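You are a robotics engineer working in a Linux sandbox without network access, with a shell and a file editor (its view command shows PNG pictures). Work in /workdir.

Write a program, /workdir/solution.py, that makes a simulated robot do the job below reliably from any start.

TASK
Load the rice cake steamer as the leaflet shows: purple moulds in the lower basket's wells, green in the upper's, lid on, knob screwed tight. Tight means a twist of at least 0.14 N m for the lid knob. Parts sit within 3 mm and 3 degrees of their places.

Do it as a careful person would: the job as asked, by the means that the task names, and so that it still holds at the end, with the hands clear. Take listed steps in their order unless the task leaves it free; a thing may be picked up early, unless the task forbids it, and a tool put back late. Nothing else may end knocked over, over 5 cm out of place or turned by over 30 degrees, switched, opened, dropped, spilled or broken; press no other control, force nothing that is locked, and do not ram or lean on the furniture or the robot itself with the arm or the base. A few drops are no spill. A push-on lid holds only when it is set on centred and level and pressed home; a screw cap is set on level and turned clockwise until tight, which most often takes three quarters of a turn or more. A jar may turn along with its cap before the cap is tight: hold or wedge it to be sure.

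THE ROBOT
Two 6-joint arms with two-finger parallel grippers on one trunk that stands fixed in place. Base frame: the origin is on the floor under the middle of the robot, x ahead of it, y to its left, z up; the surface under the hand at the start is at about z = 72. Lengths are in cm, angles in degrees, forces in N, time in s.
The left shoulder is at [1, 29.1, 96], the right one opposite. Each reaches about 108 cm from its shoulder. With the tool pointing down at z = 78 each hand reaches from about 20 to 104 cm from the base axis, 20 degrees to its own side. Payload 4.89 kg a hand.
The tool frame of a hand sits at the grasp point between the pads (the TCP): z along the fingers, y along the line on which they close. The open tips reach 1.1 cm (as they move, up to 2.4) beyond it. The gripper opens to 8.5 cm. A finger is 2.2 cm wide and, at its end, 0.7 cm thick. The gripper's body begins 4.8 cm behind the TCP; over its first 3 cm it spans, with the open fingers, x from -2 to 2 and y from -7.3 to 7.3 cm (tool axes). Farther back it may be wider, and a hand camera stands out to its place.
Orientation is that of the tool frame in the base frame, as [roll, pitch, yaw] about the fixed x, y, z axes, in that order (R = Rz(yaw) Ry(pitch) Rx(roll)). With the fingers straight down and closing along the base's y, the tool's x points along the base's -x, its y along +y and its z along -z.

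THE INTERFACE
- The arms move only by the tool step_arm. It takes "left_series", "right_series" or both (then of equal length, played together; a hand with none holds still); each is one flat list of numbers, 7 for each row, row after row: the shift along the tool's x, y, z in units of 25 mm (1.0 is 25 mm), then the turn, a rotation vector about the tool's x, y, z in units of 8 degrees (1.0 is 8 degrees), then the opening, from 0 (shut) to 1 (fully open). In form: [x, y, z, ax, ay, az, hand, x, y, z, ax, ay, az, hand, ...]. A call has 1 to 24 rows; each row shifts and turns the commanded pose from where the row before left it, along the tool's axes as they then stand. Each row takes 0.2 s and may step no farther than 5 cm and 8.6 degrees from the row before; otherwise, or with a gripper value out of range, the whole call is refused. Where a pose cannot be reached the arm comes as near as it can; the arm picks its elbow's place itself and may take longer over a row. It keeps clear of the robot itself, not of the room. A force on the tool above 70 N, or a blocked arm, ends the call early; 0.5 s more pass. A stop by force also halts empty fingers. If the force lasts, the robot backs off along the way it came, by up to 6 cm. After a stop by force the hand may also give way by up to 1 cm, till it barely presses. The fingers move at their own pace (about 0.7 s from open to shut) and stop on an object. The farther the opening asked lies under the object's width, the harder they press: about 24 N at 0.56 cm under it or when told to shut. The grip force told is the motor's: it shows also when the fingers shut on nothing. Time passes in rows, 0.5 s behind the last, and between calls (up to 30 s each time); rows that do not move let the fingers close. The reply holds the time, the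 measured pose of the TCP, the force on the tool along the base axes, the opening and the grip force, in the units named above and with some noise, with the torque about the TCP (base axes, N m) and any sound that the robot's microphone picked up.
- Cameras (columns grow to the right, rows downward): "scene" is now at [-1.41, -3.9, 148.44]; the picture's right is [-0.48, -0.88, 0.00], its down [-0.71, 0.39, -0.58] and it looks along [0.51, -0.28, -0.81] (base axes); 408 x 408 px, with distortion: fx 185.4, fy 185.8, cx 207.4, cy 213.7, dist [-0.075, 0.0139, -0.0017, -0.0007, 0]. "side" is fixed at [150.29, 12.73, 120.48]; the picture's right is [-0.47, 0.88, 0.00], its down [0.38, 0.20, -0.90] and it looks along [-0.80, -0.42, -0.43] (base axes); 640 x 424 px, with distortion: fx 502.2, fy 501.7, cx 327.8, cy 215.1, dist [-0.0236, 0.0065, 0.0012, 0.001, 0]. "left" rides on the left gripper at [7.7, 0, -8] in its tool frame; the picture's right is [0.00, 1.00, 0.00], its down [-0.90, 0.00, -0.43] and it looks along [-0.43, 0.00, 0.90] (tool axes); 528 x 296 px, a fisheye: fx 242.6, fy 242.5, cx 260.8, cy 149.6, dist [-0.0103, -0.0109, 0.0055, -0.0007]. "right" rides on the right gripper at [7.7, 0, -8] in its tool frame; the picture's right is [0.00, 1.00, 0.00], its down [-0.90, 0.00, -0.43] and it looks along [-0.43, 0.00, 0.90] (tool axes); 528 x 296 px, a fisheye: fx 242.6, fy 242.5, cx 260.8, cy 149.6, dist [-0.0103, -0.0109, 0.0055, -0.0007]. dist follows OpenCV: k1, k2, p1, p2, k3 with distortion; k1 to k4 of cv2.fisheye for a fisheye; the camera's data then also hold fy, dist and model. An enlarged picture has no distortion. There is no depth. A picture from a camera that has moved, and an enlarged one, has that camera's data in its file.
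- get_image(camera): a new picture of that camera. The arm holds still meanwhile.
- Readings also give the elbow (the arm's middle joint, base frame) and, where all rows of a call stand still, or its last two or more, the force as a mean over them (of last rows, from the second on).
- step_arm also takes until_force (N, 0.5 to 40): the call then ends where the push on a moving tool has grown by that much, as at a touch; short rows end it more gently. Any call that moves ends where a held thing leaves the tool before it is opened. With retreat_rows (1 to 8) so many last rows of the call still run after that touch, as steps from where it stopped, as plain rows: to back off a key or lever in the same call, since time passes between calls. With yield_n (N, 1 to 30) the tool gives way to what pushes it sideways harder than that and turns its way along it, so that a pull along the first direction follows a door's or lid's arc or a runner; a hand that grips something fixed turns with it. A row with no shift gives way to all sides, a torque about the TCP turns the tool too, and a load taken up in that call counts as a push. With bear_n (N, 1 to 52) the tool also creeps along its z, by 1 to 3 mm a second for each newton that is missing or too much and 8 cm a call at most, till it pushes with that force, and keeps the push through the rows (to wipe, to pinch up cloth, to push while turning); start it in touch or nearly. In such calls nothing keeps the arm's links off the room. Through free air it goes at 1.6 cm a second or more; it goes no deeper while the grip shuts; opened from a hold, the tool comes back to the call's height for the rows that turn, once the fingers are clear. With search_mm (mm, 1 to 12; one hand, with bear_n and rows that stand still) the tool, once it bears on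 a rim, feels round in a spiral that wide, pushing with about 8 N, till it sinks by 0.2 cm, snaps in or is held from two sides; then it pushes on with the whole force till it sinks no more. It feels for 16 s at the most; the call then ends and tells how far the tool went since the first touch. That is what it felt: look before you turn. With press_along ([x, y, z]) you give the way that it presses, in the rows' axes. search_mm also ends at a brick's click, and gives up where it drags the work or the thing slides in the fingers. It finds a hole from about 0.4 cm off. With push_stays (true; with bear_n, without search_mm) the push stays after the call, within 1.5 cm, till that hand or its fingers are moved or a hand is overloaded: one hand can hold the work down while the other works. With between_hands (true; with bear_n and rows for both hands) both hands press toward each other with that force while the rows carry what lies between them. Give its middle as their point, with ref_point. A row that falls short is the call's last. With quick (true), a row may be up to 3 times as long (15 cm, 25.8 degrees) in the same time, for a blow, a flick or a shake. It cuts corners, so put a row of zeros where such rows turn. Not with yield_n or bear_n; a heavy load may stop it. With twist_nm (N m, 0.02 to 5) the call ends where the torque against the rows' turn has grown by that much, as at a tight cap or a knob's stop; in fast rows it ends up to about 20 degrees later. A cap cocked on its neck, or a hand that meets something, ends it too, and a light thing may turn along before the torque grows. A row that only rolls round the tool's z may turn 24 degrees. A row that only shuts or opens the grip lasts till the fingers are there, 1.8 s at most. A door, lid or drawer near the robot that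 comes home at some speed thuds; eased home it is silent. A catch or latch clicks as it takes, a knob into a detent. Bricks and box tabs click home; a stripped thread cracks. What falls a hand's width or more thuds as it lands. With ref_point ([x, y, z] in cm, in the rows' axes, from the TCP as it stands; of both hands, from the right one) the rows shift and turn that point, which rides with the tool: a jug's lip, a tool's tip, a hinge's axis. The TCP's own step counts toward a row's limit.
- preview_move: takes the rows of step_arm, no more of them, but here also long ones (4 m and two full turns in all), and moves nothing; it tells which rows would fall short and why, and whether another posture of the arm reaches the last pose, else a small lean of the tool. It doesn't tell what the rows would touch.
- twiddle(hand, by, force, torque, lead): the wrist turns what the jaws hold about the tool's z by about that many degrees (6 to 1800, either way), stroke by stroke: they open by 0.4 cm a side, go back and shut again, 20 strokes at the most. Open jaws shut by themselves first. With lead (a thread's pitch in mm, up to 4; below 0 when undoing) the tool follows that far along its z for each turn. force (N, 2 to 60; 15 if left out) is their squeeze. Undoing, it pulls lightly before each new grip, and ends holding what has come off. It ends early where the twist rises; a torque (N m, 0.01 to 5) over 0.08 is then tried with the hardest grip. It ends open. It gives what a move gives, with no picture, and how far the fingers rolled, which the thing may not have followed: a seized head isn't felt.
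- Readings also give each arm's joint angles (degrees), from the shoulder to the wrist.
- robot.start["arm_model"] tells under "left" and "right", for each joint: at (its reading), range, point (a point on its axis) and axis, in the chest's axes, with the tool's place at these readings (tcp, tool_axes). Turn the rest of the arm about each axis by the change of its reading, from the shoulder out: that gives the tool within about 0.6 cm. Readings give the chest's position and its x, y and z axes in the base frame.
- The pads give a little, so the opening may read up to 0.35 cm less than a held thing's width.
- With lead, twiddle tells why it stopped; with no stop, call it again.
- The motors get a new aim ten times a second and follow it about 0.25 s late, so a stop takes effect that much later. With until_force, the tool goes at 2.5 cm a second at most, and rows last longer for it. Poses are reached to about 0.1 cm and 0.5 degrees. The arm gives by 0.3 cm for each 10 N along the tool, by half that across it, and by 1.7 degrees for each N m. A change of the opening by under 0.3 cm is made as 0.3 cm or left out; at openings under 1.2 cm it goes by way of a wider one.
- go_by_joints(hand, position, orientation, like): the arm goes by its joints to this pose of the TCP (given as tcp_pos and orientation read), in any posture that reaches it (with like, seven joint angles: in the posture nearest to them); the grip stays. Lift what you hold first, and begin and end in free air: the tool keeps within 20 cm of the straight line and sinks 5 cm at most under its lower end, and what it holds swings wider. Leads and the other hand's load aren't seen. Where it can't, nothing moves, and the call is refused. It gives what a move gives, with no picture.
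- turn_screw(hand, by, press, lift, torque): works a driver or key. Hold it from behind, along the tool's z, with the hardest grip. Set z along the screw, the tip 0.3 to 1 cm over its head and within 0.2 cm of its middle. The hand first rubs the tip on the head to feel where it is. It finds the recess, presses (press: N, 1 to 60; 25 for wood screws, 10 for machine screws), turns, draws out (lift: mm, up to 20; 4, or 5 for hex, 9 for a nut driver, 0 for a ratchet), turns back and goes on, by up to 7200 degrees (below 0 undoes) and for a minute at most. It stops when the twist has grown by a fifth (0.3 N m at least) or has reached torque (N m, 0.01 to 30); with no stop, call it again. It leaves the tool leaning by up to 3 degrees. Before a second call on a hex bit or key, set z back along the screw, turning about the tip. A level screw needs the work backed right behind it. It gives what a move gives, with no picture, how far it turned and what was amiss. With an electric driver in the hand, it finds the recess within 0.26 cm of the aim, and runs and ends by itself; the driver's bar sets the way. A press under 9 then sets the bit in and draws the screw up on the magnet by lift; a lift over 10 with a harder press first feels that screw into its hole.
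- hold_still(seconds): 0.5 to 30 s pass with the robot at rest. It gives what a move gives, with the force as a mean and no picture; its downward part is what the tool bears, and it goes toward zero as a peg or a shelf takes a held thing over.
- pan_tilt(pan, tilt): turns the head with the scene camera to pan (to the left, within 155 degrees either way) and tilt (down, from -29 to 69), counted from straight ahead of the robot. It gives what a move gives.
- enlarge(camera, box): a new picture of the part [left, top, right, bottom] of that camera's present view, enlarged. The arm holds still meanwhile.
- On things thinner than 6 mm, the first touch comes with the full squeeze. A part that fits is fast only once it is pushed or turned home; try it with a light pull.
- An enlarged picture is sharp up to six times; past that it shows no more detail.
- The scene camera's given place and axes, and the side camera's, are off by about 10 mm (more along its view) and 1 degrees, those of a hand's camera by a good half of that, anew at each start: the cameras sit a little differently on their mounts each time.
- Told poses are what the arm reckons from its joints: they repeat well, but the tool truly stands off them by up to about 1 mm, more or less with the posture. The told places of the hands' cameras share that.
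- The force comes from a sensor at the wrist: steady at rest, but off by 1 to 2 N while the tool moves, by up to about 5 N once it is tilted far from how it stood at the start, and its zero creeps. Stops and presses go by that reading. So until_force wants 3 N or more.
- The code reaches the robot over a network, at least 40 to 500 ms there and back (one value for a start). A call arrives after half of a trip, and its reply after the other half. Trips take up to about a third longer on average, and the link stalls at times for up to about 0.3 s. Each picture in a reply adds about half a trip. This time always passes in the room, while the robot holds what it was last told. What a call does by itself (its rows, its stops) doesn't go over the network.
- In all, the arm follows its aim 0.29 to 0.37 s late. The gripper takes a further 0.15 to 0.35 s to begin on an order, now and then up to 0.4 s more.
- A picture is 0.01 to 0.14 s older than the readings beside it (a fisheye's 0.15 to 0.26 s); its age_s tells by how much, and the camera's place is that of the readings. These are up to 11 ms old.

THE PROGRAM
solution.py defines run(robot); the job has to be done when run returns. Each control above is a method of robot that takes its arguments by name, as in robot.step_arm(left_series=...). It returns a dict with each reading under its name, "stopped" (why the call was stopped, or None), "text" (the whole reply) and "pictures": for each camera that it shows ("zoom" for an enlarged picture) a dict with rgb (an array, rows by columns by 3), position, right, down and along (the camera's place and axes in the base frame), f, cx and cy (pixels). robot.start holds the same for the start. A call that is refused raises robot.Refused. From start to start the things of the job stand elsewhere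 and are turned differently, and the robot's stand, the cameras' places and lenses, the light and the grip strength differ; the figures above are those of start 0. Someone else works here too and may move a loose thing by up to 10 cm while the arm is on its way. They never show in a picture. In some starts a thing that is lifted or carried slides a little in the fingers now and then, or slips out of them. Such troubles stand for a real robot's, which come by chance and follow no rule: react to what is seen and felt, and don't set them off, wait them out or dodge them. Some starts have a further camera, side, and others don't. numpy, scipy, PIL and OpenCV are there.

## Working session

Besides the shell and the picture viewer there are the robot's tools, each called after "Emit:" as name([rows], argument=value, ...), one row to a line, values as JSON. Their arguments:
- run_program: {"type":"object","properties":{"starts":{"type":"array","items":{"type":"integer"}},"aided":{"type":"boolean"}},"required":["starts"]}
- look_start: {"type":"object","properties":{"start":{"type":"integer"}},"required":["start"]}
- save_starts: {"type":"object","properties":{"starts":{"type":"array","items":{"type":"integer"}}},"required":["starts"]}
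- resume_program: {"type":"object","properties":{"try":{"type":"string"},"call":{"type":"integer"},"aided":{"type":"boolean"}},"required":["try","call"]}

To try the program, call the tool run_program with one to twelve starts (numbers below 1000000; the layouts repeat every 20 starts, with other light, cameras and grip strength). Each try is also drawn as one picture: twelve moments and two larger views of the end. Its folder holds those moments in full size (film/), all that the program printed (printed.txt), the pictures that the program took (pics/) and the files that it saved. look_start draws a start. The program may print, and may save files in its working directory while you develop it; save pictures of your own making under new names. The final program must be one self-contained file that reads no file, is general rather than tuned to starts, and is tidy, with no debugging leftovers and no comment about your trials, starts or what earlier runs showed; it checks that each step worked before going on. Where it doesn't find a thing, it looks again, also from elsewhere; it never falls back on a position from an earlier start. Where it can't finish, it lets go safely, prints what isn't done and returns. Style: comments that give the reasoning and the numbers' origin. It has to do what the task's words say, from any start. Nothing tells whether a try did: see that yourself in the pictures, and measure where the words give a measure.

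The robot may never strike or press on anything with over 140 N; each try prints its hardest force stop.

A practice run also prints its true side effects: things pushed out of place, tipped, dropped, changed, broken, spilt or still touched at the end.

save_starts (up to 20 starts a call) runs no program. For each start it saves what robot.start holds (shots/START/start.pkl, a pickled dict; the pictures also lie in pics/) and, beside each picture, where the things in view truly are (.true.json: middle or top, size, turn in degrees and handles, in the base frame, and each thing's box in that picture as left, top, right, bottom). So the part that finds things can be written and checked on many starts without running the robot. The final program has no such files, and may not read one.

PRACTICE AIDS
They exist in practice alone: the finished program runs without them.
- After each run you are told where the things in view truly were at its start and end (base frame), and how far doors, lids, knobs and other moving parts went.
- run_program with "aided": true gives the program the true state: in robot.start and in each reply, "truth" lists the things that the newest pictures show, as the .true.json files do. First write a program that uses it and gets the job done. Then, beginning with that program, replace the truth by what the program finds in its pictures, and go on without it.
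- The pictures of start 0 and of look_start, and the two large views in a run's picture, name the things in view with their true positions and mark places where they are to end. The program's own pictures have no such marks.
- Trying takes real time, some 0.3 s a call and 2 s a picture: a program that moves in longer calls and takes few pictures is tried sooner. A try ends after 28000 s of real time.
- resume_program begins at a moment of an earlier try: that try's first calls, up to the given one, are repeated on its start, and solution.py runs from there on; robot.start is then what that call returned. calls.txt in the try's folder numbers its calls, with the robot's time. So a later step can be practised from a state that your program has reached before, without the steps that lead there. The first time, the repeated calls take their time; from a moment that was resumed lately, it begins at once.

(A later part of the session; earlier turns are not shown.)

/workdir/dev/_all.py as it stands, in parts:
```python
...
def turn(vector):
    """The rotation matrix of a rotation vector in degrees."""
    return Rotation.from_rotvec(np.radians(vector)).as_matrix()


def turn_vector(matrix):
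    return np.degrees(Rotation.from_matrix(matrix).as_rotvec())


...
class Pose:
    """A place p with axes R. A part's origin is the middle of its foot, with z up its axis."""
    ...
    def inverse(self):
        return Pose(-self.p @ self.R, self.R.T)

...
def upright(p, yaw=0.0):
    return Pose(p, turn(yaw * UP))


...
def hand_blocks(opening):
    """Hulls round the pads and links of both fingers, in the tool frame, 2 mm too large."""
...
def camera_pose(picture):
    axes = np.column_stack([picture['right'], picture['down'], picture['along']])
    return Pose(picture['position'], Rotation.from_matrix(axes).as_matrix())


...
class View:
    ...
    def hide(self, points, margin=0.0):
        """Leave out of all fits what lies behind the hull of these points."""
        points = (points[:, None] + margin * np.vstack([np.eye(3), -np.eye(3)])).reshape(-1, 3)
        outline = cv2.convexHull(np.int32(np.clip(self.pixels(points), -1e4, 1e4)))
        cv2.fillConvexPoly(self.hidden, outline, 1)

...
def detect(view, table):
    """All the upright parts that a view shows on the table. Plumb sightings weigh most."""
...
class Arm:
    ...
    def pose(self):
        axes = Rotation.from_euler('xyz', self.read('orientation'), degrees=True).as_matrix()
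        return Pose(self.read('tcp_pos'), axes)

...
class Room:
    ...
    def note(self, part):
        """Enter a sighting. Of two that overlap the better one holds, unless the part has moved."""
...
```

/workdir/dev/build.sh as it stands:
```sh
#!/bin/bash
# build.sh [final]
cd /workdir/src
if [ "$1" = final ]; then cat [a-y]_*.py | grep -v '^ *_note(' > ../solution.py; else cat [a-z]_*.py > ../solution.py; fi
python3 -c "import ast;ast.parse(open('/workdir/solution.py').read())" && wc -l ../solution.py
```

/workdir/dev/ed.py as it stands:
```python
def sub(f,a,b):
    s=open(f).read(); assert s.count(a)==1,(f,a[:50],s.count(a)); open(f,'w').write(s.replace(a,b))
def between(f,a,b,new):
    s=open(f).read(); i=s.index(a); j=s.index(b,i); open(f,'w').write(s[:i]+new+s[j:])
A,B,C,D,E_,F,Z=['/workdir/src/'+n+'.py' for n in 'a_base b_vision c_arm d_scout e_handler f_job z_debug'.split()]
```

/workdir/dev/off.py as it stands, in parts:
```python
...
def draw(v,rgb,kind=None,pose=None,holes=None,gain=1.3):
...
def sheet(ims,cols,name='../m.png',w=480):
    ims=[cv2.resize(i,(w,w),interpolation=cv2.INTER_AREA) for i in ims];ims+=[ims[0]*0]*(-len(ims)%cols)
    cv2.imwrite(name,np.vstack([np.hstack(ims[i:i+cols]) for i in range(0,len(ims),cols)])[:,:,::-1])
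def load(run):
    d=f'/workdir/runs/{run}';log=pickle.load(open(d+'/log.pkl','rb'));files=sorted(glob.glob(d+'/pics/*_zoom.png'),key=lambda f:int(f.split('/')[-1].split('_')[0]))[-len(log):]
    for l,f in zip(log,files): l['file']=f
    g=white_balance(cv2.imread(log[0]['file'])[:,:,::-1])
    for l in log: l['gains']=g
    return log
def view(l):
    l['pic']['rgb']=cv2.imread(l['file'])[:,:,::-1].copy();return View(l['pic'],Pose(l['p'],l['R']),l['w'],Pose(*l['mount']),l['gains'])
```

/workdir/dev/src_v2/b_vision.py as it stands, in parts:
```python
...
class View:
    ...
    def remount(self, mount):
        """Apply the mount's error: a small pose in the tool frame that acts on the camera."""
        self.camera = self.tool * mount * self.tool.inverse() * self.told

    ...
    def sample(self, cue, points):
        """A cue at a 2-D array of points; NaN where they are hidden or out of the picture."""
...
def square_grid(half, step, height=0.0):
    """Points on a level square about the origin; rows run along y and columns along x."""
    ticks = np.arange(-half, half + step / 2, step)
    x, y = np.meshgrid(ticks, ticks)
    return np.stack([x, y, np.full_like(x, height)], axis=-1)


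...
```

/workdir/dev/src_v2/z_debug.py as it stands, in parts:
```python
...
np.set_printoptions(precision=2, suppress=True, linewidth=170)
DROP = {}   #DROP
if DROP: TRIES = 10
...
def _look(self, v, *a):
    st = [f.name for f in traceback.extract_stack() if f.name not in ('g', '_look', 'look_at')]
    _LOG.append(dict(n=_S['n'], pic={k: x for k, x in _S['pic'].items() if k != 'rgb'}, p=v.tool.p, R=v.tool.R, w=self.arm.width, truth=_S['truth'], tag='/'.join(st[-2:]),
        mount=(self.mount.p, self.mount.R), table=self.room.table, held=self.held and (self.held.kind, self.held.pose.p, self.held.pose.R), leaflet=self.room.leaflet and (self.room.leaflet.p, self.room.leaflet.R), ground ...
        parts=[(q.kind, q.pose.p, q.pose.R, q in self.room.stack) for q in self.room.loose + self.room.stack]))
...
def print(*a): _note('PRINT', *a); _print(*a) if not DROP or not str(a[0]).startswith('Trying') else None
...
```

```bash
cd /workdir/dev; sed -n '/^def white_balance/,/^def peaks/p' ../src/b_vision.py; cat > t52.py <<'E'
from off import *
ims=[]
for run in ('046_start414','039_start246','035_start219','031_start139'):
    L=load(run);S=[l for l in L if l['tag'].startswith('survey/')]
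    after=L[len(S)] if len(S)<len(L) else None
    mount=Pose(*after['mount']) if after else Pose((0.66,-0.46,-0.2),turn([-0.53,-0.75,-0.04]))
    pot=[p for l in S[3:] for p in l['parts'] if p[0]=='pot'][0]
    V=[view(l) for l in S]
    for v in V: v.remount(mount)
    grid=square_grid(56.,.4)
    for VV in (V[:4],V):
        paper=np.fmin.reduce([v.sample('is grey',grid+np.r_[pot[1][:2],72]) for v in VV],axis=0)
        im=np.uint8(np.nan_to_num(paper,nan=0)*255);im=np.dstack([im]*3);im[np.isnan(paper)]=(60,60,160)
        ims.append(im)
sheet(ims,4,w=400)
E
python3 t52.py
```

```text
def white_balance(rgb):
    """Gains that take out a camera's colour cast, from the nearly grey pixels of a picture."""
    pixels = cv2.GaussianBlur(rgb.astype(np.float32), (0, 0), 2).reshape(-1, 3)
    pixels = pixels[(pixels.min(axis=1) > 40) & (pixels.max(axis=1) < 235)]
    tints, cast = np.log(pixels / pixels[:, 1:2]), LAMP_TINT
    for width in (0.25, 0.15, 0.08):
        near = np.abs(tints - cast).max(axis=1) < width
        if near.sum() > 500:
            cast = np.median(tints[near], axis=0)
    return np.float32(np.exp(LAMP_TINT - cast))


class View:
    """An enlarged (pinhole) picture of the hand camera, with the cues that the fits work on."""

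    def __init__(self, picture, tool, opening, mount, gains):
        self.told, self.tool = camera_pose(picture), tool
        self.focal, self.centre = picture['f'], np.array([picture['cx'], picture['cy']])
        self.remount(mount)
        # The 6 grey levels added keep the grain of deep shadows out of the ratios.
        r, g, b = cv2.split(cv2.GaussianBlur(picture['rgb'] * gains, (0, 0), 0.7) + 6)
        red, light = np.log(2 * r / (g + b)), np.log((r + g + b) / 3)
        # Ratios hold in light and shade. The table has red = 0.5, and 0.35 where it shines; steel,
        # paper and black parts have 0.05.
        purple = (np.log(b / g) > 0.13) & (np.log(r / g) > 0.05) & (b > 0.8 * r)
        green = (np.log(g / b) > 0.2) & (np.log(g / r) > 0.03)
        grey = (red < 0.26) & ~purple & ~green
        self.cues = {'light': light, 'red': red, 'is thing': grey | purple | green, 'is grey': grey,
                     'is purple': purple, 'is green': green, 'black': -red - 0.5 * light}
        # Edges are found on sums of the channels, which blur evenly to both sides. Each colour's
        # batter is paler than its mould, most of all in the channel that the mould swallows.
        edges = {'steel': (g + b) / 2 - 0.55 * r, 'purple': b - g, 'green': g - r,
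                 'purple batter': g - 0.6 * b, 'green batter': r - 0.6 * g,
                 'purple wall': b - g - 0.6 * r, 'green wall': g - 1.6 * r}
        self.cues.update({key: cue / 60 for key, cue in edges.items()})
        self.cues = {key: np.float32(cue) for key, cue in self.cues.items()}
        self.hidden = np.zeros(r.shape, np.uint8)
        for block in hand_blocks(opening):
            self.hide(tool(block))
        self.fingers = self.hidden.copy()

    def remount(self, mount):
        """Apply the mount's error: a small pose in the tool frame that acts on the camera."""
        self.camera = self.tool * mount * self.tool.inverse() * self.told

    def hide(self, points, margin=0.0):
        """Leave out of all fits what lies behind the hull of these points."""
        points = (points[:, None] + margin * np.vstack([np.eye(3), -np.eye(3)])).reshape(-1, 3)
        outline = cv2.convexHull(np.int32(np.clip(self.pixels(points), -1e4, 1e4)))
        cv2.fillConvexPoly(self.hidden, outline, 1)

    def clear_lid(self, lid):
        """Let a hidden lid pass for bare table, so that a knob on it shows by being darker."""
        shown = np.zeros_like(self.hidden)
        cv2.fillConvexPoly(shown, cv2.convexHull(np.int32(self.pixels(lid.points))), 1)
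        shown = shown > self.fingers
        size = int(5 * self.focal / np.linalg.norm(self.camera.p - lid.middle))     # 5 cm
        light = np.where(shown, self.cues['light'], 0).astype(np.float32)
        darker = cv2.morphologyEx(light, cv2.MORPH_BLACKHAT, np.ones((size, size)))
        self.hidden[shown], self.cues['is grey'][shown] = 0, darker[shown] > 0.45

    def pixels(self, points):
        q = (points - self.camera.p) @ self.camera.R
        return self.focal * q[..., :2] / np.maximum(q[..., 2:], 0.1) + self.centre

    def trace_back(self, pixels, pose, height):
        """Where these pixels' rays meet the plane at a height in a pose's frame, in that frame."""
        eye = pose.inverse() * self.camera
        rays = np.insert((pixels - self.centre) / self.focal, 2, 1.0, axis=-1) @ eye.R.T
        return eye.p + rays * (height - eye.p[2]) / rays[..., 2:]

    def sample(self, cue, points):
        """A cue at a 2-D array of points; NaN where they are hidden or out of the picture."""
        uv = self.pixels(points).astype(np.float32)
        values = cv2.remap(self.cues[cue], uv, None, cv2.INTER_LINEAR,
                           borderMode=cv2.BORDER_REPLICATE)
        values[cv2.remap(self.hidden, uv, None, cv2.INTER_NEAREST, borderValue=1) > 0] = np.nan
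        return values


def square_grid(half, step, height=0.0):
    """Points on a level square about the origin; rows run along y and columns along x."""
    ticks = np.arange(-half, half + step / 2, step)
    x, y = np.meshgrid(ticks, ticks)
    return np.stack([x, y, np.full_like(x, height)], axis=-1)


def mean_under(image, kernel):
    """The mean of an image with NaNs under a kernel at each place, and the share that counted."""
    kernel = np.float32(kernel) / kernel.sum()
    total, share = (cv2.filter2D(np.float32(a), -1, kernel, borderType=cv2.BORDER_CONSTANT)
                    for a in (np.nan_to_num(image), np.isfinite(image)))
    return total / np.maximum(share, 1e-3), share


def peaks(score, least, width):
```

View /workdir/m.png

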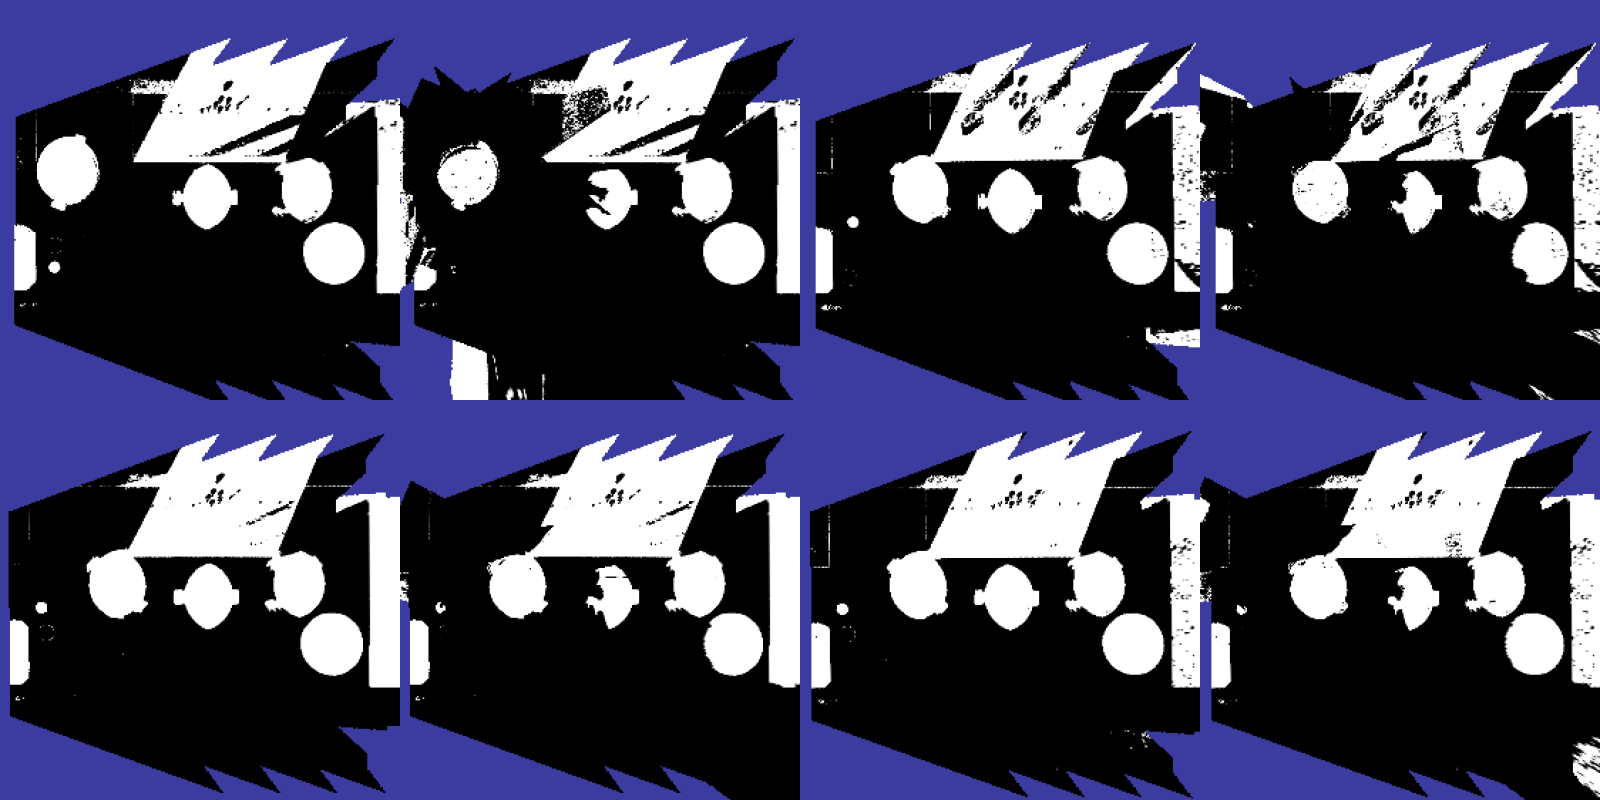

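```bash
cd /workdir/dev; sed -n '/^def hand_blocks/,/^def camera_pose/p' ../src/b_vision.py; cat > t53.py <<'E'
from off import *
ims=[]
for run,k in (('046_start414',0),('046_start414',1),('039_start246',1),('039_start246',2)):
    L=load(run);S=[l for l in L if l['tag'].startswith('survey/')]
    after=L[len(S)] if len(S)<len(L) else None
    mount=(np.array((0.66,-0.46,-0.2)),turn([-0.53,-0.75,-0.04])) if not after else after['mount']
    print(mount[0],turn_vector(mount[1]))
    for m in (S[k]['mount'],mount):
        l=dict(S[k]);l['mount']=m;v=view(l);im=draw(v,l['pic']['rgb'],gain=1.6)
        im[(v.cues['is grey']==0)&(v.hidden==0)&(v.cues['light']<np.log(32))]=(255,255,0)
        ims.append(im)
sheet(ims,4,w=400)
E
python3 t53.py
```

```text
def hand_blocks(opening):
    """Hulls round the pads and links of both fingers, in the tool frame, 2 mm too large."""
    y = opening / 2
    tip = 2.55 if opening < 6 else 1.9      # the fingers draw back as they open wide
    knuckle = box_corners((-1.5, 1.5), (y + 0.2, y + 2.0), (tip - 3.7,))
    elbow = box_corners((-2.1, 2.1), (0.6 * y, 0.6 * y + 4.0), (tip - 7.0,))
    blocks = [box_corners((-1.3, 1.3), (y - 0.15, y + 0.95), (tip - 2.2, tip)),
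              box_corners((-1.3, 1.3), (y - 0.15, y + 1.6), (tip - 4.1, tip - 1.9)),
              np.vstack([knuckle, elbow]),
              np.vstack([elbow, box_corners((-2.1, 2.1), (0.5, 5.0), (-8.0,))])]
    return blocks + [block * (1, -1, 1) for block in blocks]


def camera_pose(picture):
[ 0.66 -0.46 -0.2 ] [-0.53 -0.75 -0.04]
[ 0.66 -0.46 -0.2 ] [-0.53 -0.75 -0.04]
[-0.81  0.93  0.13] [-0.35 -0.18 -0.26]
[-0.81  0.93  0.13] [-0.35 -0.18 -0.26]
```

View /workdir/m.png

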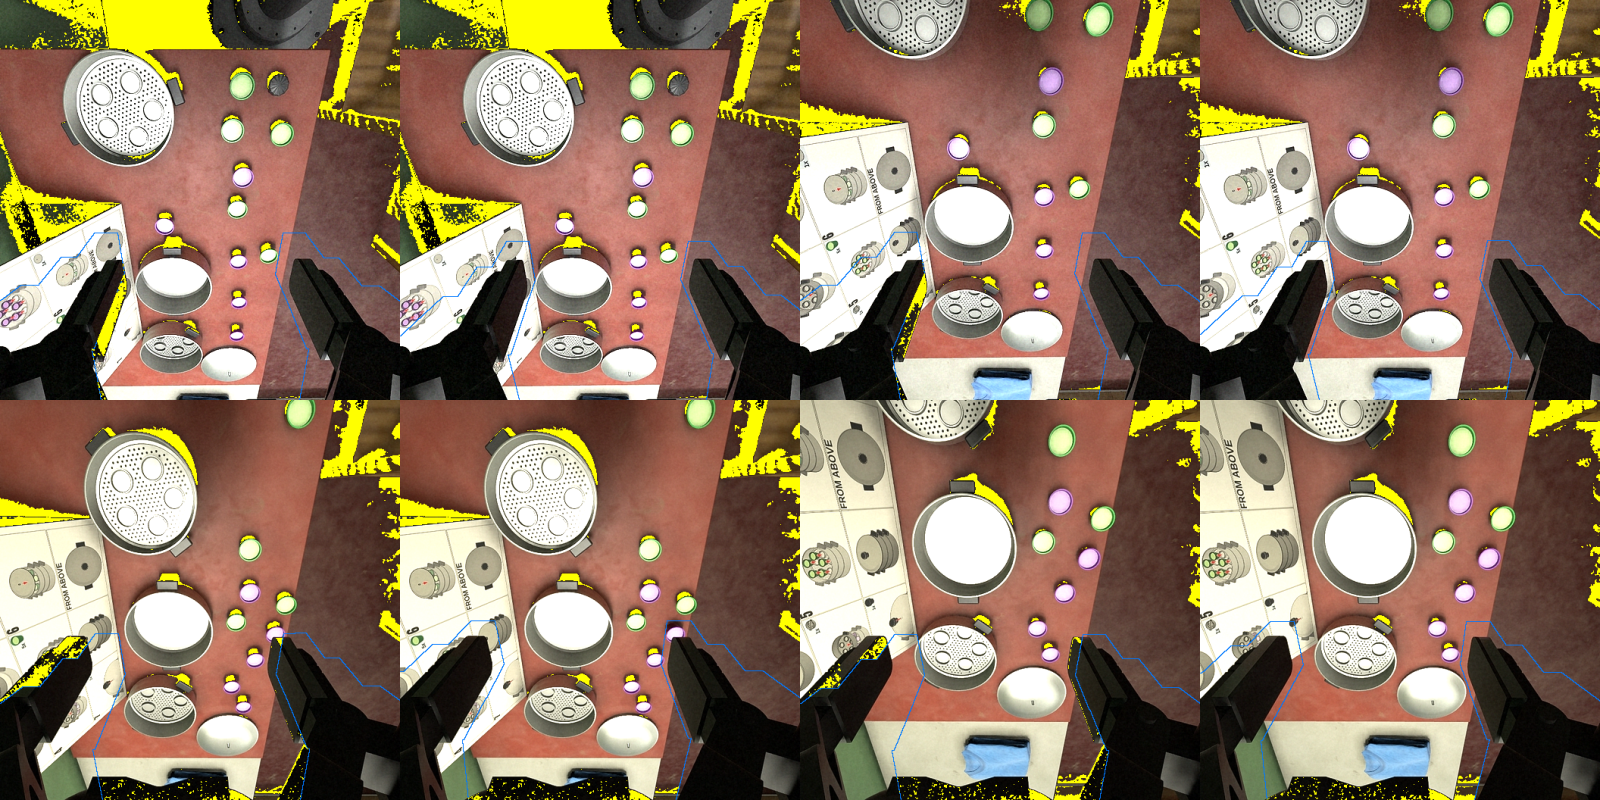

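```bash
cd /workdir/dev; sed -n '/^def fit_mount/,/^def outlines/p' ../src/b_vision.py; grep -n "mount\|\.fingers" ../src/*.py | grep -v "^../src/z_" | cut -c1-170; python3 - <<'E'
import glob,pickle,numpy as np
M={}
for f in glob.glob('../runs/*/log.pkl'):
    try: l=pickle.load(open(f,'rb'))[-1]; M[f.split('start')[1].split('/')[0]]=l['mount'][0]
    except Exception: pass
M=np.array(list(M.values()));print(len(M),M.std(0),np.abs(M).max(0),np.sort(np.linalg.norm(M[:,:2],axis=1))[-8:])
E
```

```text
def fit_mount(sightings, basket):
    """Find the camera mount's error from one basket's holes, seen with the hand turned many ways.

    sightings holds (view, holes, pixels). Gives the mount, the basket's pose and the misfit of
    the worst view (cm).
    """
    # The mount is off by about 0.6 cm and 0.6 degrees; the table's height is known to 0.5 cm.
    spread = np.array([0.6, 0.6, 0.6, 0.6, 0.6, 0.6, 5.0, 5.0, 0.5, 10.0])
    camera = Pose(CAMERA_PLACE)

    def unpack(x):
        x = x * spread
        mount = camera * Pose().nudged(x[:6]) * camera.inverse()
        return mount, upright(np.r_[basket.p[:2], TABLE_GUESS] + x[6:9], basket.yaw + x[9])

    def misfits(x):
        mount, pose = unpack(x)
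        for view, _, _ in sightings:
            view.remount(mount)
        return [view.trace_back(pixels, pose, FLOOR) - holes for view, holes, pixels in sightings]

    # The holes of one view share the arm's own error (0.05 cm), so they count as about ten.
    x = least_squares(lambda x: np.concatenate([m.ravel() / 0.05 * (10 / len(m)) ** 0.5
                                                for m in misfits(x)] + [x]), np.zeros(10)).x
    return *unpack(x), max(np.median(span(m)) for m in misfits(x))


FAMILY = {kind: f'is {kind}' if kind in COLOURS else 'is grey' for kind in PROFILE}
COMPASS = heading(np.arange(0, 360, 15))[:, :2]


def outlines(mask):
../src/b_vision.py:43:    def __init__(self, picture, tool, opening, mount, gains):
../src/b_vision.py:46:        self.remount(mount)
../src/b_vision.py:67:        self.fingers = self.hidden.copy()
../src/b_vision.py:69:    def remount(self, mount):
../src/b_vision.py:70:        """Apply the mount's error: a small pose in the tool frame that acts on the camera."""
../src/b_vision.py:71:        self.camera = self.tool * mount * self.tool.inverse() * self.told
../src/b_vision.py:83:        shown = shown > self.fingers
../src/b_vision.py:258:def fit_mount(sightings, basket):
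../src/b_vision.py:259:    """Find the camera mount's error from one basket's holes, seen with the hand turned many ways.
../src/b_vision.py:261:    sightings holds (view, holes, pixels). Gives the mount, the basket's pose and the misfit of
../src/b_vision.py:264:    # The mount is off by about 0.6 cm and 0.6 degrees; the table's height is known to 0.5 cm.
../src/b_vision.py:270:        mount = camera * Pose().nudged(x[:6]) * camera.inverse()
../src/b_vision.py:271:        return mount, upright(np.r_[basket.p[:2], TABLE_GUESS] + x[6:9], basket.yaw + x[9])
../src/b_vision.py:274:        mount, pose = unpack(x)
../src/b_vision.py:276:            view.remount(mount)
../src/d_scout.py:24:        self.mount = Pose()         # the camera's errors of place and of colour
../src/d_scout.py:86:        return View(picture, self.arm.pose, self.arm.width, self.mount, self.gains)
../src/d_scout.py:169:        """Measure the camera's mount and the table's height on a basket's steam holes.
../src/d_scout.py:171:        Turning about the plumb line shows the mount's sideways error; leaning shows the rest.
../src/d_scout.py:193:                mount, pose, misfit = fit_mount(sightings, seen)
../src/d_scout.py:195:                    self.mount, self.room.table = mount, pose.p[2]
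../src/d_scout.py:218:            view.remount(self.mount)
109 [0.45899752 0.34862255 0.66611396] [1.20205937 0.9278861  1.84134674] [0.97428839 0.97694858 0.98076922 1.06138152 1.09706793 1.10322188
 1.22891134 1.31005536]
```

```bash
cd /workdir/dev; python3 - <<'E'
from ed import *
sub(B,'''        self.told, self.tool = camera_pose(picture), tool
        self.focal, self.centre = picture['f'], np.array([picture['cx'], picture['cy']])
        self.remount(mount)
''','''        self.told, self.tool, self.opening = camera_pose(picture), tool, opening
        self.focal, self.centre = picture['f'], np.array([picture['cx'], picture['cy']])
''')
sub(B,'''        self.hidden = np.zeros(r.shape, np.uint8)
        for block in hand_blocks(opening):
            self.hide(tool(block))
        self.fingers = self.hidden.copy()

    def remount(self, mount):
        """Apply the mount's error: a small pose in the tool frame that acts on the camera."""
        self.camera = self.tool * mount * self.tool.inverse() * self.told
''','''        self.remount(mount)

    def remount(self, mount):
        """Apply the mount's error, a small pose in the tool frame, and hide the fingers. While it
        is unknown (None), they get a margin of twice the 0.6 cm that it is usually off by."""
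        self.camera = self.tool * (mount or Pose()) * self.tool.inverse() * self.told
        self.hidden = np.zeros(self.cues['light'].shape, np.uint8)
        for block in hand_blocks(self.opening):
            self.hide(self.tool(block), 0.0 if mount else 1.2)
        self.fingers = self.hidden.copy()
''')
sub(D,'''        self.mount = Pose()         # the camera's errors of place and of colour
''','''        self.mount = None           # the camera's errors of place and of colour
''')
sub(Z,"mount=(self.mount.p, self.mount.R)","mount=self.mount and (self.mount.p, self.mount.R)")
sub('off.py',"Pose(*l['mount']),l['gains'])","Pose(*l['mount']) if l['mount'] and np.any(l['mount'][0]) else None,l['gains'])")
E
cat > t54.py <<'E'
from off import *
from multiprocessing import Pool
cv2.setNumThreads(1)
def one(run):
    L=load(run)
    S=[l for l in L if l['tag'].startswith('survey/')]
    if not S or len(S)==len(L) and 'start414' not in run or S[0]['n']>6: return None
    after=L[len(S)] if len(S)<len(L) else None
    mount=Pose(*after['mount']) if after else Pose((0.66,-0.46,-0.2),turn([-0.53,-0.75,-0.04]))
    table=after['table'] if after else 72.05
    T=[t for l in L for t in l['truth'] or [] if t['name']=='steamer leaflet']
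    tr=upright(np.r_[T[0]['centre'][:2],72],T[0]['yaw']+180)*Pose((0,9.65,0))
    V=[view(l) for l in S];grid=square_grid(56.,.4);maps=[];found=[]
    for k,VV in enumerate((V[:4],V[:4],V)):
        room=Room()
        if k: room.table=table
        for v in VV:
            if k==1 or k==2: v.remount(mount)
            for part in detect(v,room.table): room.note(part)
        pot=max((p for p in room.loose if p.kind=='pot'),key=lambda p:p.weight)
        found.append(''.join(sorted(p.kind[:2] for p in room.loose)))
        maps.append((pot.pose.p,np.float16(np.fmin.reduce([v.sample('is grey',grid+pot.pose.p) for v in VV],axis=0))))
    return run,(tr.p,tr.yaw),maps,found
def safe(r):
    try: return one(r)
    except Exception as e: return None
if __name__=='__main__':
    runs=sorted({f.split('/')[-2] for f in glob.glob('../runs/*/log.pkl')},reverse=True)
    seen={}
    for r in runs: seen.setdefault(r.split('start')[1],r)
    with Pool(2) as p: R=[r for r in p.map(safe,list(seen.values())[:80],1) if r]
    pickle.dump(R,open('leafmaps.pkl','wb'));print(len(R))
    from collections import Counter
    for k in range(3): print(Counter(r[3][k] for r in R))
E
time OMP_NUM_THREADS=1 timeout 570 python3 t54.py
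```

```text
real	9m30.014s
user	0m0.364s
sys	0m0.062s
```

```bash
cd /workdir/dev; pkill -f t54; sed -i 's/\[:80\]/[:60]/' t54.py; export OMP_NUM_THREADS=1 OPENBLAS_NUM_THREADS=1; time python3 -c "
import t54,time
t=time.time();r=t54.one('046_start414');print(time.time()-t,r[3])"
```

```text
17.4508159160614 ['babagrgrgrgrgrknlipopupupupupu', 'babagrgrgrgrgrknlipopupupupupu', 'babagrgrgrgrgrknlipopupupupupu']
real	0m17.939s
user	0m17.481s
sys	0m0.383s
```

```bash
cd /workdir/dev; OMP_NUM_THREADS=1 OPENBLAS_NUM_THREADS=1 nohup python3 t54.py > leaf.txt 2>&1 &
cd /workdir/dev; python3 - <<'E'
from ed import *
sub(Z,"DROP = {}   #DROP","DROP = {'knob': 1, 'late': 0}   #DROP")
E
./build.sh
```

```text
2158 ../solution.py
```

Emit:
run_program(starts=[414,415,420,421,422,423], aided=true)

```text
start 414: the program ran to its end; ended at 754 s after 383 calls; force stops 0; side effects: none; picture: runs/047_start414/film.png
truly, at the start (base frame, cm): steamer pot middle [69.8, -34.0, 74.7], turned 180.0 degrees; steamer basket middle [95.2, -35.9, 74.4], turned 142.0 degrees; purple cake mould middle [64.6, -19.4, 73.4], turned 34.0 degrees; purple cake mould middle [77.5, -18.3, 73.4], turned 75.0 degrees; purple cake mould middle [44.7, -20.0, 73.4], turned 69.0 degrees; purple cake mould middle [55.2, -35.3, 73.4], turned 133.0 degrees; purple cake mould middle [90.3, -18.0, 73.4], turned 173.0 degrees; steamer basket middle [33.3, -40.7, 74.4], turned -70.0 degrees; green cake mould middle [51.4, -20.6, 73.4], turned -34.0 degrees; green cake mould middle [63.0, -12.8, 73.4], turned 161.0 degrees; green cake mould middle [36.2, -22.5, 73.4], turned -75.0 degrees; green cake mould middle [29.4, -21.4, 73.4], turned 102.0 degrees; green cake mould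 middle [36.8, -13.9, 73.4], turned -119.0 degrees; steamer lid middle [107.0, -19.1, 73.9], turned -179.0 degrees; lid knob middle [29.1, -15.6, 73.4], turned -95.0 degrees; steamer leaflet middle [72.0, -53.8, 85.3], turned -180.0 degrees
truly, at the end (base frame, cm): steamer pot middle [69.8, -34.0, 74.7], turned 180.0 degrees; steamer basket middle [69.8, -33.8, 79.1], turned 179.0 degrees; purple cake mould middle [72.6, -30.1, 78.5], turned 114.0 degrees; purple cake mould middle [74.2, -35.4, 78.5], turned -45.0 degrees; purple cake mould middle [65.4, -35.3, 78.5], turned 119.0 degrees; purple cake mould middle [67.1, -30.1, 78.5], turned 62.0 degrees; purple cake mould middle [69.8, -38.5, 78.5], turned 142.0 degrees; steamer basket middle [69.9, -33.8, 83.2], turned 179.0 degrees; green cake mould middle [74.3, -35.3, 82.6], turned -154.0 degrees; green cake mould middle [69.9, -38.4, 82.6], turned 100.0 degrees; green cake mould middle [67.1, -30.1, 82.6], turned 5.0 degrees; green cake mould middle [65.5, -35.2, 82.6], turned -14.0 degrees; green cake mould middle [72.6, -30.1, 82.6], turned 130.0 degrees; steamer lid middle [69.8, -33.9, 86.8], turned 167.0 degrees; lid knob middle [69.8, -33.9, 89.1], turned 38.0 degrees; steamer leaflet middle [72.0, -53.8, 85.3], turned -180.0 degrees
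The knob is tight at 0.23 N m.
The steamer is loaded and closed.

start 415: the program ran to its end; ended at 935 s after 478 calls; force stops 0; side effects: none; picture: runs/047_start415/film.png
truly, at the start (base frame, cm): steamer pot middle [72.0, -27.7, 74.7], turned -180.0 degrees; steamer basket middle [95.2, -30.9, 74.4], turned 142.0 degrees; purple cake mould middle [81.9, -7.3, 73.4], turned -15.0 degrees; purple cake mould middle [91.8, -11.8, 73.4], turned -141.0 degrees; purple cake mould middle [77.6, -15.2, 73.4], turned 70.0 degrees; purple cake mould middle [51.7, -13.2, 73.4], turned -92.0 degrees; purple cake mould middle [66.8, -13.2, 73.4], turned 12.0 degrees; steamer basket middle [48.5, -30.9, 74.4], turned -142.0 degrees; green cake mould middle [58.6, -7.4, 73.4], turned -129.0 degrees; green cake mould middle [44.1, -6.7, 73.4], turned 174.0 degrees; green cake mould middle [34.9, -13.7, 73.4], turned -164.0 degrees; green cake mould middle [30.2, -24.7, 73.4], turned -70.0 degrees; green cake mould middle [74.1, -7.6, 73.4], turned 139.0 degrees; steamer lid middle [107.6, -15.2, 73.9], turned 176.0 degrees; lid knob middle [31.4, -36.5, 73.4], turned 157.0 degrees; steamer leaflet middle [72.8, -49.4, 85.3], turned -180.0 degrees
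truly, at the end (base frame, cm): steamer pot middle [72.1, -27.7, 74.7], turned -180.0 degrees; steamer basket middle [72.9, -27.2, 79.5], turned 179.0 degrees; purple cake mould middle [59.2, -17.4, 73.4], turned -124.0 degrees; purple cake mould middle [72.9, -31.8, 78.5], turned -159.0 degrees; purple cake mould middle [81.2, -14.3, 73.4], turned -73.0 degrees; purple cake mould middle [51.7, -13.2, 73.4], turned -92.0 degrees; purple cake mould middle [66.8, -13.2, 73.4], turned 12.0 degrees; steamer basket middle [48.5, -30.9, 74.4], turned -142.0 degrees; green cake mould middle [58.6, -7.4, 73.4], turned -129.0 degrees; green cake mould middle [44.1, -6.7, 73.4], turned 174.0 degrees; green cake mould middle [34.9, -13.7, 73.4], turned -164.0 degrees; green cake mould middle [30.2, -24.7, 73.4], turned -70.0 degrees; green cake mould middle [74.1, -7.6, 73.4], turned 139.0 degrees; steamer lid middle [107.6, -15.2, 73.9], turned 176.0 degrees; lid knob middle [31.4, -36.5, 73.4], turned 157.0 degrees; steamer leaflet middle [72.8, -49.4, 85.3], turned -180.0 degrees
Stopped: the purple mould does not sit. Not done: the purple moulds, the upper basket, the green moulds, the lid, the knob.

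start 420: the program ran to its end; ended at 795 s after 373 calls; force stops 0; side effects: none; picture: runs/047_start420/film.png
truly, at the start (base frame, cm): steamer pot middle [72.0, -32.7, 74.7], turned -180.0 degrees; steamer basket middle [96.0, -35.2, 74.4], turned 146.0 degrees; purple cake mould middle [84.6, -13.7, 73.4], turned 46.0 degrees; purple cake mould middle [92.3, -18.3, 73.4], turned 155.0 degrees; purple cake mould middle [61.3, -17.7, 73.4], turned -158.0 degrees; purple cake mould middle [70.8, -12.0, 73.4], turned -73.0 degrees; purple cake mould middle [54.3, -18.4, 73.4], turned -86.0 degrees; steamer basket middle [47.6, -35.7, 74.4], turned -145.0 degrees; green cake mould middle [53.9, -12.3, 73.4], turned -174.0 degrees; green cake mould middle [74.6, -20.5, 73.4], turned 90.0 degrees; green cake mould middle [29.7, -17.2, 73.4], turned 1.0 degrees; green cake mould middle [35.8, -14.7, 73.4], turned 57.0 degrees; green cake mould middle [45.4, -12.4, 73.4], turned -64.0 degrees; steamer lid middle [107.1, -18.5, 73.9], turned 176.0 degrees; lid knob middle [43.6, -53.0, 73.4], turned 131.0 degrees; steamer leaflet middle [73.2, -54.2, 85.3], turned 180.0 degrees
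truly, at the end (base frame, cm): steamer pot middle [72.0, -32.7, 74.7], turned 180.0 degrees; steamer basket middle [72.1, -32.6, 79.1], turned -180.0 degrees; purple cake mould middle [76.5, -34.1, 78.5], turned -73.0 degrees; purple cake mould middle [72.1, -37.3, 78.5], turned 134.0 degrees; purple cake mould middle [69.3, -28.9, 78.5], turned -88.0 degrees; purple cake mould middle [74.8, -28.9, 78.5], turned -13.0 degrees; purple cake mould middle [67.6, -34.1, 78.5], turned 164.0 degrees; steamer basket middle [72.1, -32.6, 83.2], turned -180.0 degrees; green cake mould middle [76.5, -34.1, 82.6], turned -74.0 degrees; green cake mould middle [72.1, -37.3, 82.6], turned 80.0 degrees; green cake mould middle [67.8, -34.1, 82.6], turned -130.0 degrees; green cake mould middle [69.4, -28.9, 82.6], turned 127.0 degrees; green cake mould middle [74.9, -28.9, 82.6], turned -4.0 degrees; steamer lid middle [72.1, -32.6, 86.8], turned 171.0 degrees; lid knob middle [72.1, -32.6, 89.1], turned 102.0 degrees; steamer leaflet middle [73.2, -54.2, 85.3], turned 180.0 degrees
The knob is tight at 0.24 N m.
The steamer is loaded and closed.

start 421: the program ran to its end; ended at 1210 s after 749 calls; force stops 0; side effects: rs knob on the floor; picture: runs/047_start421/film.png
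truly, at the start (base frame, cm): steamer pot middle [72.0, -32.7, 74.7], turned -180.0 degrees; steamer basket middle [95.5, -35.7, 74.4], turned 140.0 degrees; purple cake mould middle [62.0, -12.8, 73.4], turned 79.0 degrees; purple cake mould middle [78.5, -13.0, 73.4], turned -64.0 degrees; purple cake mould middle [94.4, -12.8, 73.4], turned -48.0 degrees; purple cake mould middle [68.3, -18.7, 73.4], turned -180.0 degrees; purple cake mould middle [55.5, -13.1, 73.4], turned -83.0 degrees; steamer basket middle [48.4, -32.8, 74.4], turned -149.0 degrees; green cake mould middle [29.9, -16.9, 73.4], turned 10.0 degrees; green cake mould middle [78.0, -19.3, 73.4], turned 97.0 degrees; green cake mould middle [30.3, -38.1, 73.4], turned -104.0 degrees; green cake mould middle [46.3, -11.9, 73.4], turned -9.0 degrees; green cake mould middle [30.1, -31.0, 73.4], turned -36.0 degrees; steamer lid middle [109.2, -20.0, 73.9], turned -179.0 degrees; lid knob middle [37.3, -15.2, 73.4], turned -79.0 degrees; steamer leaflet middle [72.0, -53.8, 85.3], turned -180.0 degrees
truly, at the end (base frame, cm): steamer pot middle [75.0, -33.2, 74.7], turned -178.0 degrees; steamer basket middle [75.2, -33.2, 79.1], turned -177.0 degrees; purple cake mould middle [72.3, -29.5, 78.5], turned 171.0 degrees; purple cake mould middle [79.5, -34.3, 78.5], turned -12.0 degrees; purple cake mould middle [75.3, -37.7, 78.5], turned -96.0 degrees; purple cake mould middle [77.6, -29.3, 78.5], turned 109.0 degrees; purple cake mould middle [70.8, -34.7, 78.5], turned -61.0 degrees; steamer basket middle [75.1, -33.1, 83.2], turned -177.0 degrees; green cake mould middle [77.7, -29.2, 82.6], turned 71.0 degrees; green cake mould middle [75.3, -37.8, 82.6], turned 66.0 degrees; green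 cake mould middle [70.8, -34.7, 82.6], turned -75.0 degrees; green cake mould middle [79.6, -34.3, 82.6], turned 59.0 degrees; green cake mould middle [72.2, -29.4, 82.6], turned -134.0 degrees; steamer lid middle [75.1, -33.1, 86.8], turned -179.0 degrees; lid knob middle [61.7, -5.9, 1.5], turned 144.0 degrees; steamer leaflet middle [72.0, -53.8, 85.3], turned -180.0 degrees
Stopped: no knob was found. Not done: the knob.

start 422: the program ran to its end; ended at 811 s after 433 calls; force stops 0; side effects: none; picture: runs/047_start422/film.png
truly, at the start (base frame, cm): steamer pot middle [72.0, -32.7, 74.7], turned -180.0 degrees; steamer basket middle [96.6, -34.9, 74.4], turned 146.0 degrees; purple cake mould middle [78.3, -17.5, 73.4], turned 80.0 degrees; purple cake mould middle [84.6, -17.4, 73.4], turned 78.0 degrees; purple cake mould middle [96.2, -11.1, 73.4], turned -146.0 degrees; purple cake mould middle [70.5, -18.5, 73.4], turned -167.0 degrees; purple cake mould middle [86.1, -10.3, 73.4], turned -97.0 degrees; steamer basket middle [48.5, -35.9, 74.4], turned -142.0 degrees; green cake mould middle [53.5, -15.7, 73.4], turned 17.0 degrees; green cake mould middle [63.1, -11.9, 73.4], turned -48.0 degrees; green cake mould middle [34.1, -18.0, 73.4], turned -13.0 degrees; green cake mould middle [33.1, -54.5, 73.4], turned -32.0 degrees; green cake mould middle [70.4, -11.6, 73.4], turned -17.0 degrees; steamer lid middle [109.2, -17.6, 73.9], turned 178.0 degrees; lid knob middle [30.9, -25.0, 73.4], turned 139.0 degrees; steamer leaflet middle [72.0, -53.8, 85.3], turned -180.0 degrees
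truly, at the end (base frame, cm): steamer pot middle [72.0, -32.7, 74.7], turned 180.0 degrees; steamer basket middle [71.9, -32.6, 79.1], turned 179.0 degrees; purple cake mould middle [69.3, -28.9, 78.5], turned 18.0 degrees; purple cake mould middle [74.8, -29.0, 78.5], turned 138.0 degrees; purple cake mould middle [72.0, -37.2, 78.5], turned 164.0 degrees; purple cake mould middle [67.5, -34.1, 78.5], turned -87.0 degrees; purple cake mould middle [76.4, -34.2, 78.5], turned 132.0 degrees; steamer basket middle [71.9, -32.7, 83.2], turned 179.0 degrees; green cake mould middle [74.6, -29.0, 82.6], turned 77.0 degrees; green cake mould middle [76.2, -34.1, 82.6], turned 12.0 degrees; green cake mould middle [69.2, -28.9, 82.6], turned 58.0 degrees; green cake mould middle [67.4, -34.0, 82.6], turned -71.0 degrees; green cake mould middle [71.8, -37.3, 82.6], turned -47.0 degrees; steamer lid middle [71.9, -32.8, 86.8], turned -175.0 degrees; lid knob middle [71.9, -32.8, 89.1], turned 161.0 degrees; steamer leaflet middle [72.0, -53.8, 85.3], turned -180.0 degrees
The knob is tight at 0.24 N m.
The steamer is loaded and closed.

start 423: the program ran to its end; ended at 1315 s after 762 calls; force stops 0; side effects: rs knob on the floor; picture: runs/047_start423/film.png
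truly, at the start (base frame, cm): steamer pot middle [72.0, -32.7, 74.7], turned -180.0 degrees; steamer basket middle [95.2, -35.9, 74.4], turned 142.0 degrees; purple cake mould middle [87.8, -12.7, 73.4], turned -118.0 degrees; purple cake mould middle [90.0, -18.9, 73.4], turned 180.0 degrees; purple cake mould middle [59.0, -11.8, 73.4], turned -173.0 degrees; purple cake mould middle [67.1, -11.7, 73.4], turned 172.0 degrees; purple cake mould middle [72.7, -19.3, 73.4], turned 172.0 degrees; steamer basket middle [47.7, -35.6, 74.4], turned -147.0 degrees; green cake mould middle [39.3, -14.0, 73.4], turned 130.0 degrees; green cake mould middle [55.1, -18.2, 73.4], turned -47.0 degrees; green cake mould middle [30.0, -22.8, 73.4], turned -15.0 degrees; green cake mould middle [30.7, -33.1, 73.4], turned 175.0 degrees; green cake mould middle [74.7, -11.4, 73.4], turned 165.0 degrees; steamer lid middle [108.7, -17.8, 73.9], turned 178.0 degrees; lid knob middle [45.8, -14.9, 73.4], turned -131.0 degrees
truly, at the end (base frame, cm): steamer pot middle [72.0, -32.7, 74.7], turned 180.0 degrees; steamer basket middle [72.1, -32.6, 79.1], turned -180.0 degrees; purple cake mould middle [76.5, -34.1, 78.5], turned 122.0 degrees; purple cake mould middle [72.1, -37.3, 78.5], turned 160.0 degrees; purple cake mould middle [67.7, -34.1, 78.5], turned 57.0 degrees; purple cake mould middle [69.3, -28.9, 78.5], turned -118.0 degrees; purple cake mould middle [74.8, -28.8, 78.5], turned 132.0 degrees; steamer basket middle [72.0, -32.6, 83.2], turned -180.0 degrees; green cake mould middle [74.7, -28.9, 82.6], turned -160.0 degrees; green cake mould middle [76.4, -34.0, 82.6], turned 13.0 degrees; green cake mould middle [69.3, -28.8, 82.6], turned 45.0 degrees;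 green cake mould middle [67.5, -34.1, 82.6], turned -175.0 degrees; green cake mould middle [72.0, -37.3, 82.6], turned 135.0 degrees; steamer lid middle [72.0, -32.6, 86.8], turned 168.0 degrees; lid knob middle [103.2, 40.6, 1.6], turned 160.0 degrees; steamer leaflet middle [77.7, -54.7, 85.3], turned -180.0 degrees
Stopped: no knob was found. Not done: the knob.
```

```bash
cd /workdir; head -50 runs/047_start415/notes.txt | cut -c1-200; cat dev/leaf.txt
```

```text
[21 t54] survey [ 0.25  0.28 -0.68] [ 0.43 -0.09 -0.11] 72.01 bbgggggklppppp [ 73.43 -39.68  72.01]
[23 t72] refit pot err [-0.02 -0.    0.01] tilt 0.0/0 yaw 0.4
[25 t78] refit pot err [-0.03  0.05  0.01] tilt 0.0/0 yaw 0.4
[27 t82] refit pot err [-0.04  0.07  0.01] tilt 0.0/0 yaw 0.4
[29 t85] refit basket err [-0.13  0.04  0.01] tilt 0.0/0 yaw 0.2
[34 t96] picked basket [ 95.07 -30.86  72.01] err [-0.13  0.04  0.01] tilt 0.0/0 yaw 0.2 [ 0.04 -8.3   4.3 ] 0.3 0.39
[34 t96] MISPLACED [1.04 0.47 0.  ]
[36 t99] held basket True [-0.01 -8.25  4.51] 0.7 err [ 0.    0.02 -0.06] tilt 0.8/1 yaw 0.3
[39 t106] lowered 0.29 [-0.05  0.04  0.29] [ 1.  -0.1 -0.1]
[44 t113] refit basket err [ 0.21  0.21 -0.39] tilt 0.0/8 yaw 0.2
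[50 t125] PRINT Trying again: the fingers missed the purple mould.
[60 t142]   refine purple [ 85.52 -11.06  72.01] 0 -> [ 85.52 -10.91  72.06] 0.6 0.73
[60 t142] tracked purple [ 91.77 -11.84  73.41] -> [(array([ 85.53, -10.92,  73.41]), 'err [-0.07 -0.02  0.01] tilt 0.0/0')] 13
[67 t155] picked purple [ 85.56 -10.91  72.01] err [-0.04 -0.01  0.01] tilt 0.0/0 [0.02 0.   3.87] 0.1 3.77
[69 t158] refit basket err [ 0.19  0.12 -0.39] tilt 0.0/8 yaw -0.7
[70 t158] held purple True [-0.   -0.02  3.95] 0.1 err [-0.04 -0.   -0.02] tilt 0.1/0
[73 t167] lowered 0.15 [-0.03 -0.05  0.15] [0.2 0.  1.3]
[82 t183] picked purple [81.86 -7.4  72.01] err [-0.04 -0.1   0.01] tilt 0.0/0 [0.02 0.   3.99] 0.3 3.77
[84 t186] refit basket err [ 0.24  0.18 -0.39] tilt 0.0/8 yaw -0.1
[85 t186] held purple True [0.09 0.01 3.97] 0.3 err [-0.05  0.03 -0.07] tilt 0.1/1
[88 t195] lowered 0.75 [0.05 0.01 0.75] [0.2 0.2 2.1]
[91 t202] refit basket None
[93 t205] refit basket err [ 0.15  0.17 -0.39] tilt 0.0/8 yaw 0.4
[95 t208] refit basket None
[97 t211] refit basket err [ 0.16  0.19 -0.39] tilt 0.0/8 yaw 0.4
[99 t214] refit basket None
[101 t217] refit basket err [ 0.12  0.2  -0.39] tilt 0.0/8 yaw 0.5
[101 t217] PRINT Trying again: the purple mould does not sit.
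[106 t229] lowered 0.42 [ 0.07 -0.07  0.42] [0.4 0.2 0.3]
[116 t246]   refine purple [ 58.96 -17.48  72.01] 0 -> [ 59.17 -17.38  72.07] 0.4 0.82
[116 t246] tracked purple [ 59.25 -17.4   73.84] -> [(array([ 59.18, -17.39,  73.41]), 'err [-0.02  0.01  0.01] tilt 0.0/0')] 12
[123 t260] picked purple [ 77.56 -15.16  72.01] err [-0.04  0.04  0.01] tilt 0.0/0 [0.01 0.   4.  ] 0.1 3.77
[125 t264] refit basket err [ 0.31  0.16 -0.39] tilt 0.0/8 yaw -0.1
[126 t264] held purple True [0.04 0.02 4.05] 0.1 err [-0.05  0.06 -0.06] tilt 0.1/0
[129 t272] lowered 0.7 [0.02 0.04 0.7 ] [ 0.5 -0.1  2.1]
[132 t280] refit basket None
[134 t282] refit basket err [ 0.13  0.17 -0.39] tilt 0.0/8 yaw 0.8
[136 t286] refit basket None
[138 t288] refit basket err [ 0.15  0.15 -0.39] tilt 0.0/8 yaw 0.8
[140 t292] refit basket None
[142 t294] refit basket err [ 0.16  0.16 -0.39] tilt 0.0/8 yaw 0.9
[142 t294] PRINT Trying again: the purple mould does not sit.
[147 t307] lowered 0.19 [0.02 0.   0.19] [ 0.4 -0.4  1.2]
[157 t324]   refine purple [ 80.88 -14.23  72.01] 0 -> [ 81.05 -14.28  72.07] 0.4 0.82
[157 t324] tracked purple [ 81.19 -14.33  73.61] -> [(array([ 81.05, -14.29,  73.41]), 'err [-0.05  0.01  0.01] tilt 0.0/0')] 12
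[164 t337] picked purple [ 81.14 -14.29  72.01] err [0.04 0.01 0.01] tilt 0.0/0 [-0.02  0.    4.03] 0.2 3.8
[166 t340] refit basket err [ 0.33  0.09 -0.39] tilt 0.0/8 yaw 0.0
[167 t340] held purple True [ 0.02 -0.01  4.09] 0.2 err [-0.07  0.02  0.01] tilt 0.1/0
[170 t349] lowered 0.65 [0.08 0.08 0.65] [-0.5  0.8  2.7]
[173 t357] refit basket None
59
Counter({'babagrgrgrgrgrknlipopupupupupu': 50, 'babagrgrgrgrgrknpopupupupupu': 8, 'babagrgrgrgrgrknknlipopupupupupu': 1})
Counter({'babagrgrgrgrgrknlipopupupupupu': 59})
Counter({'babagrgrgrgrgrknlipopupupupupu': 59})
```

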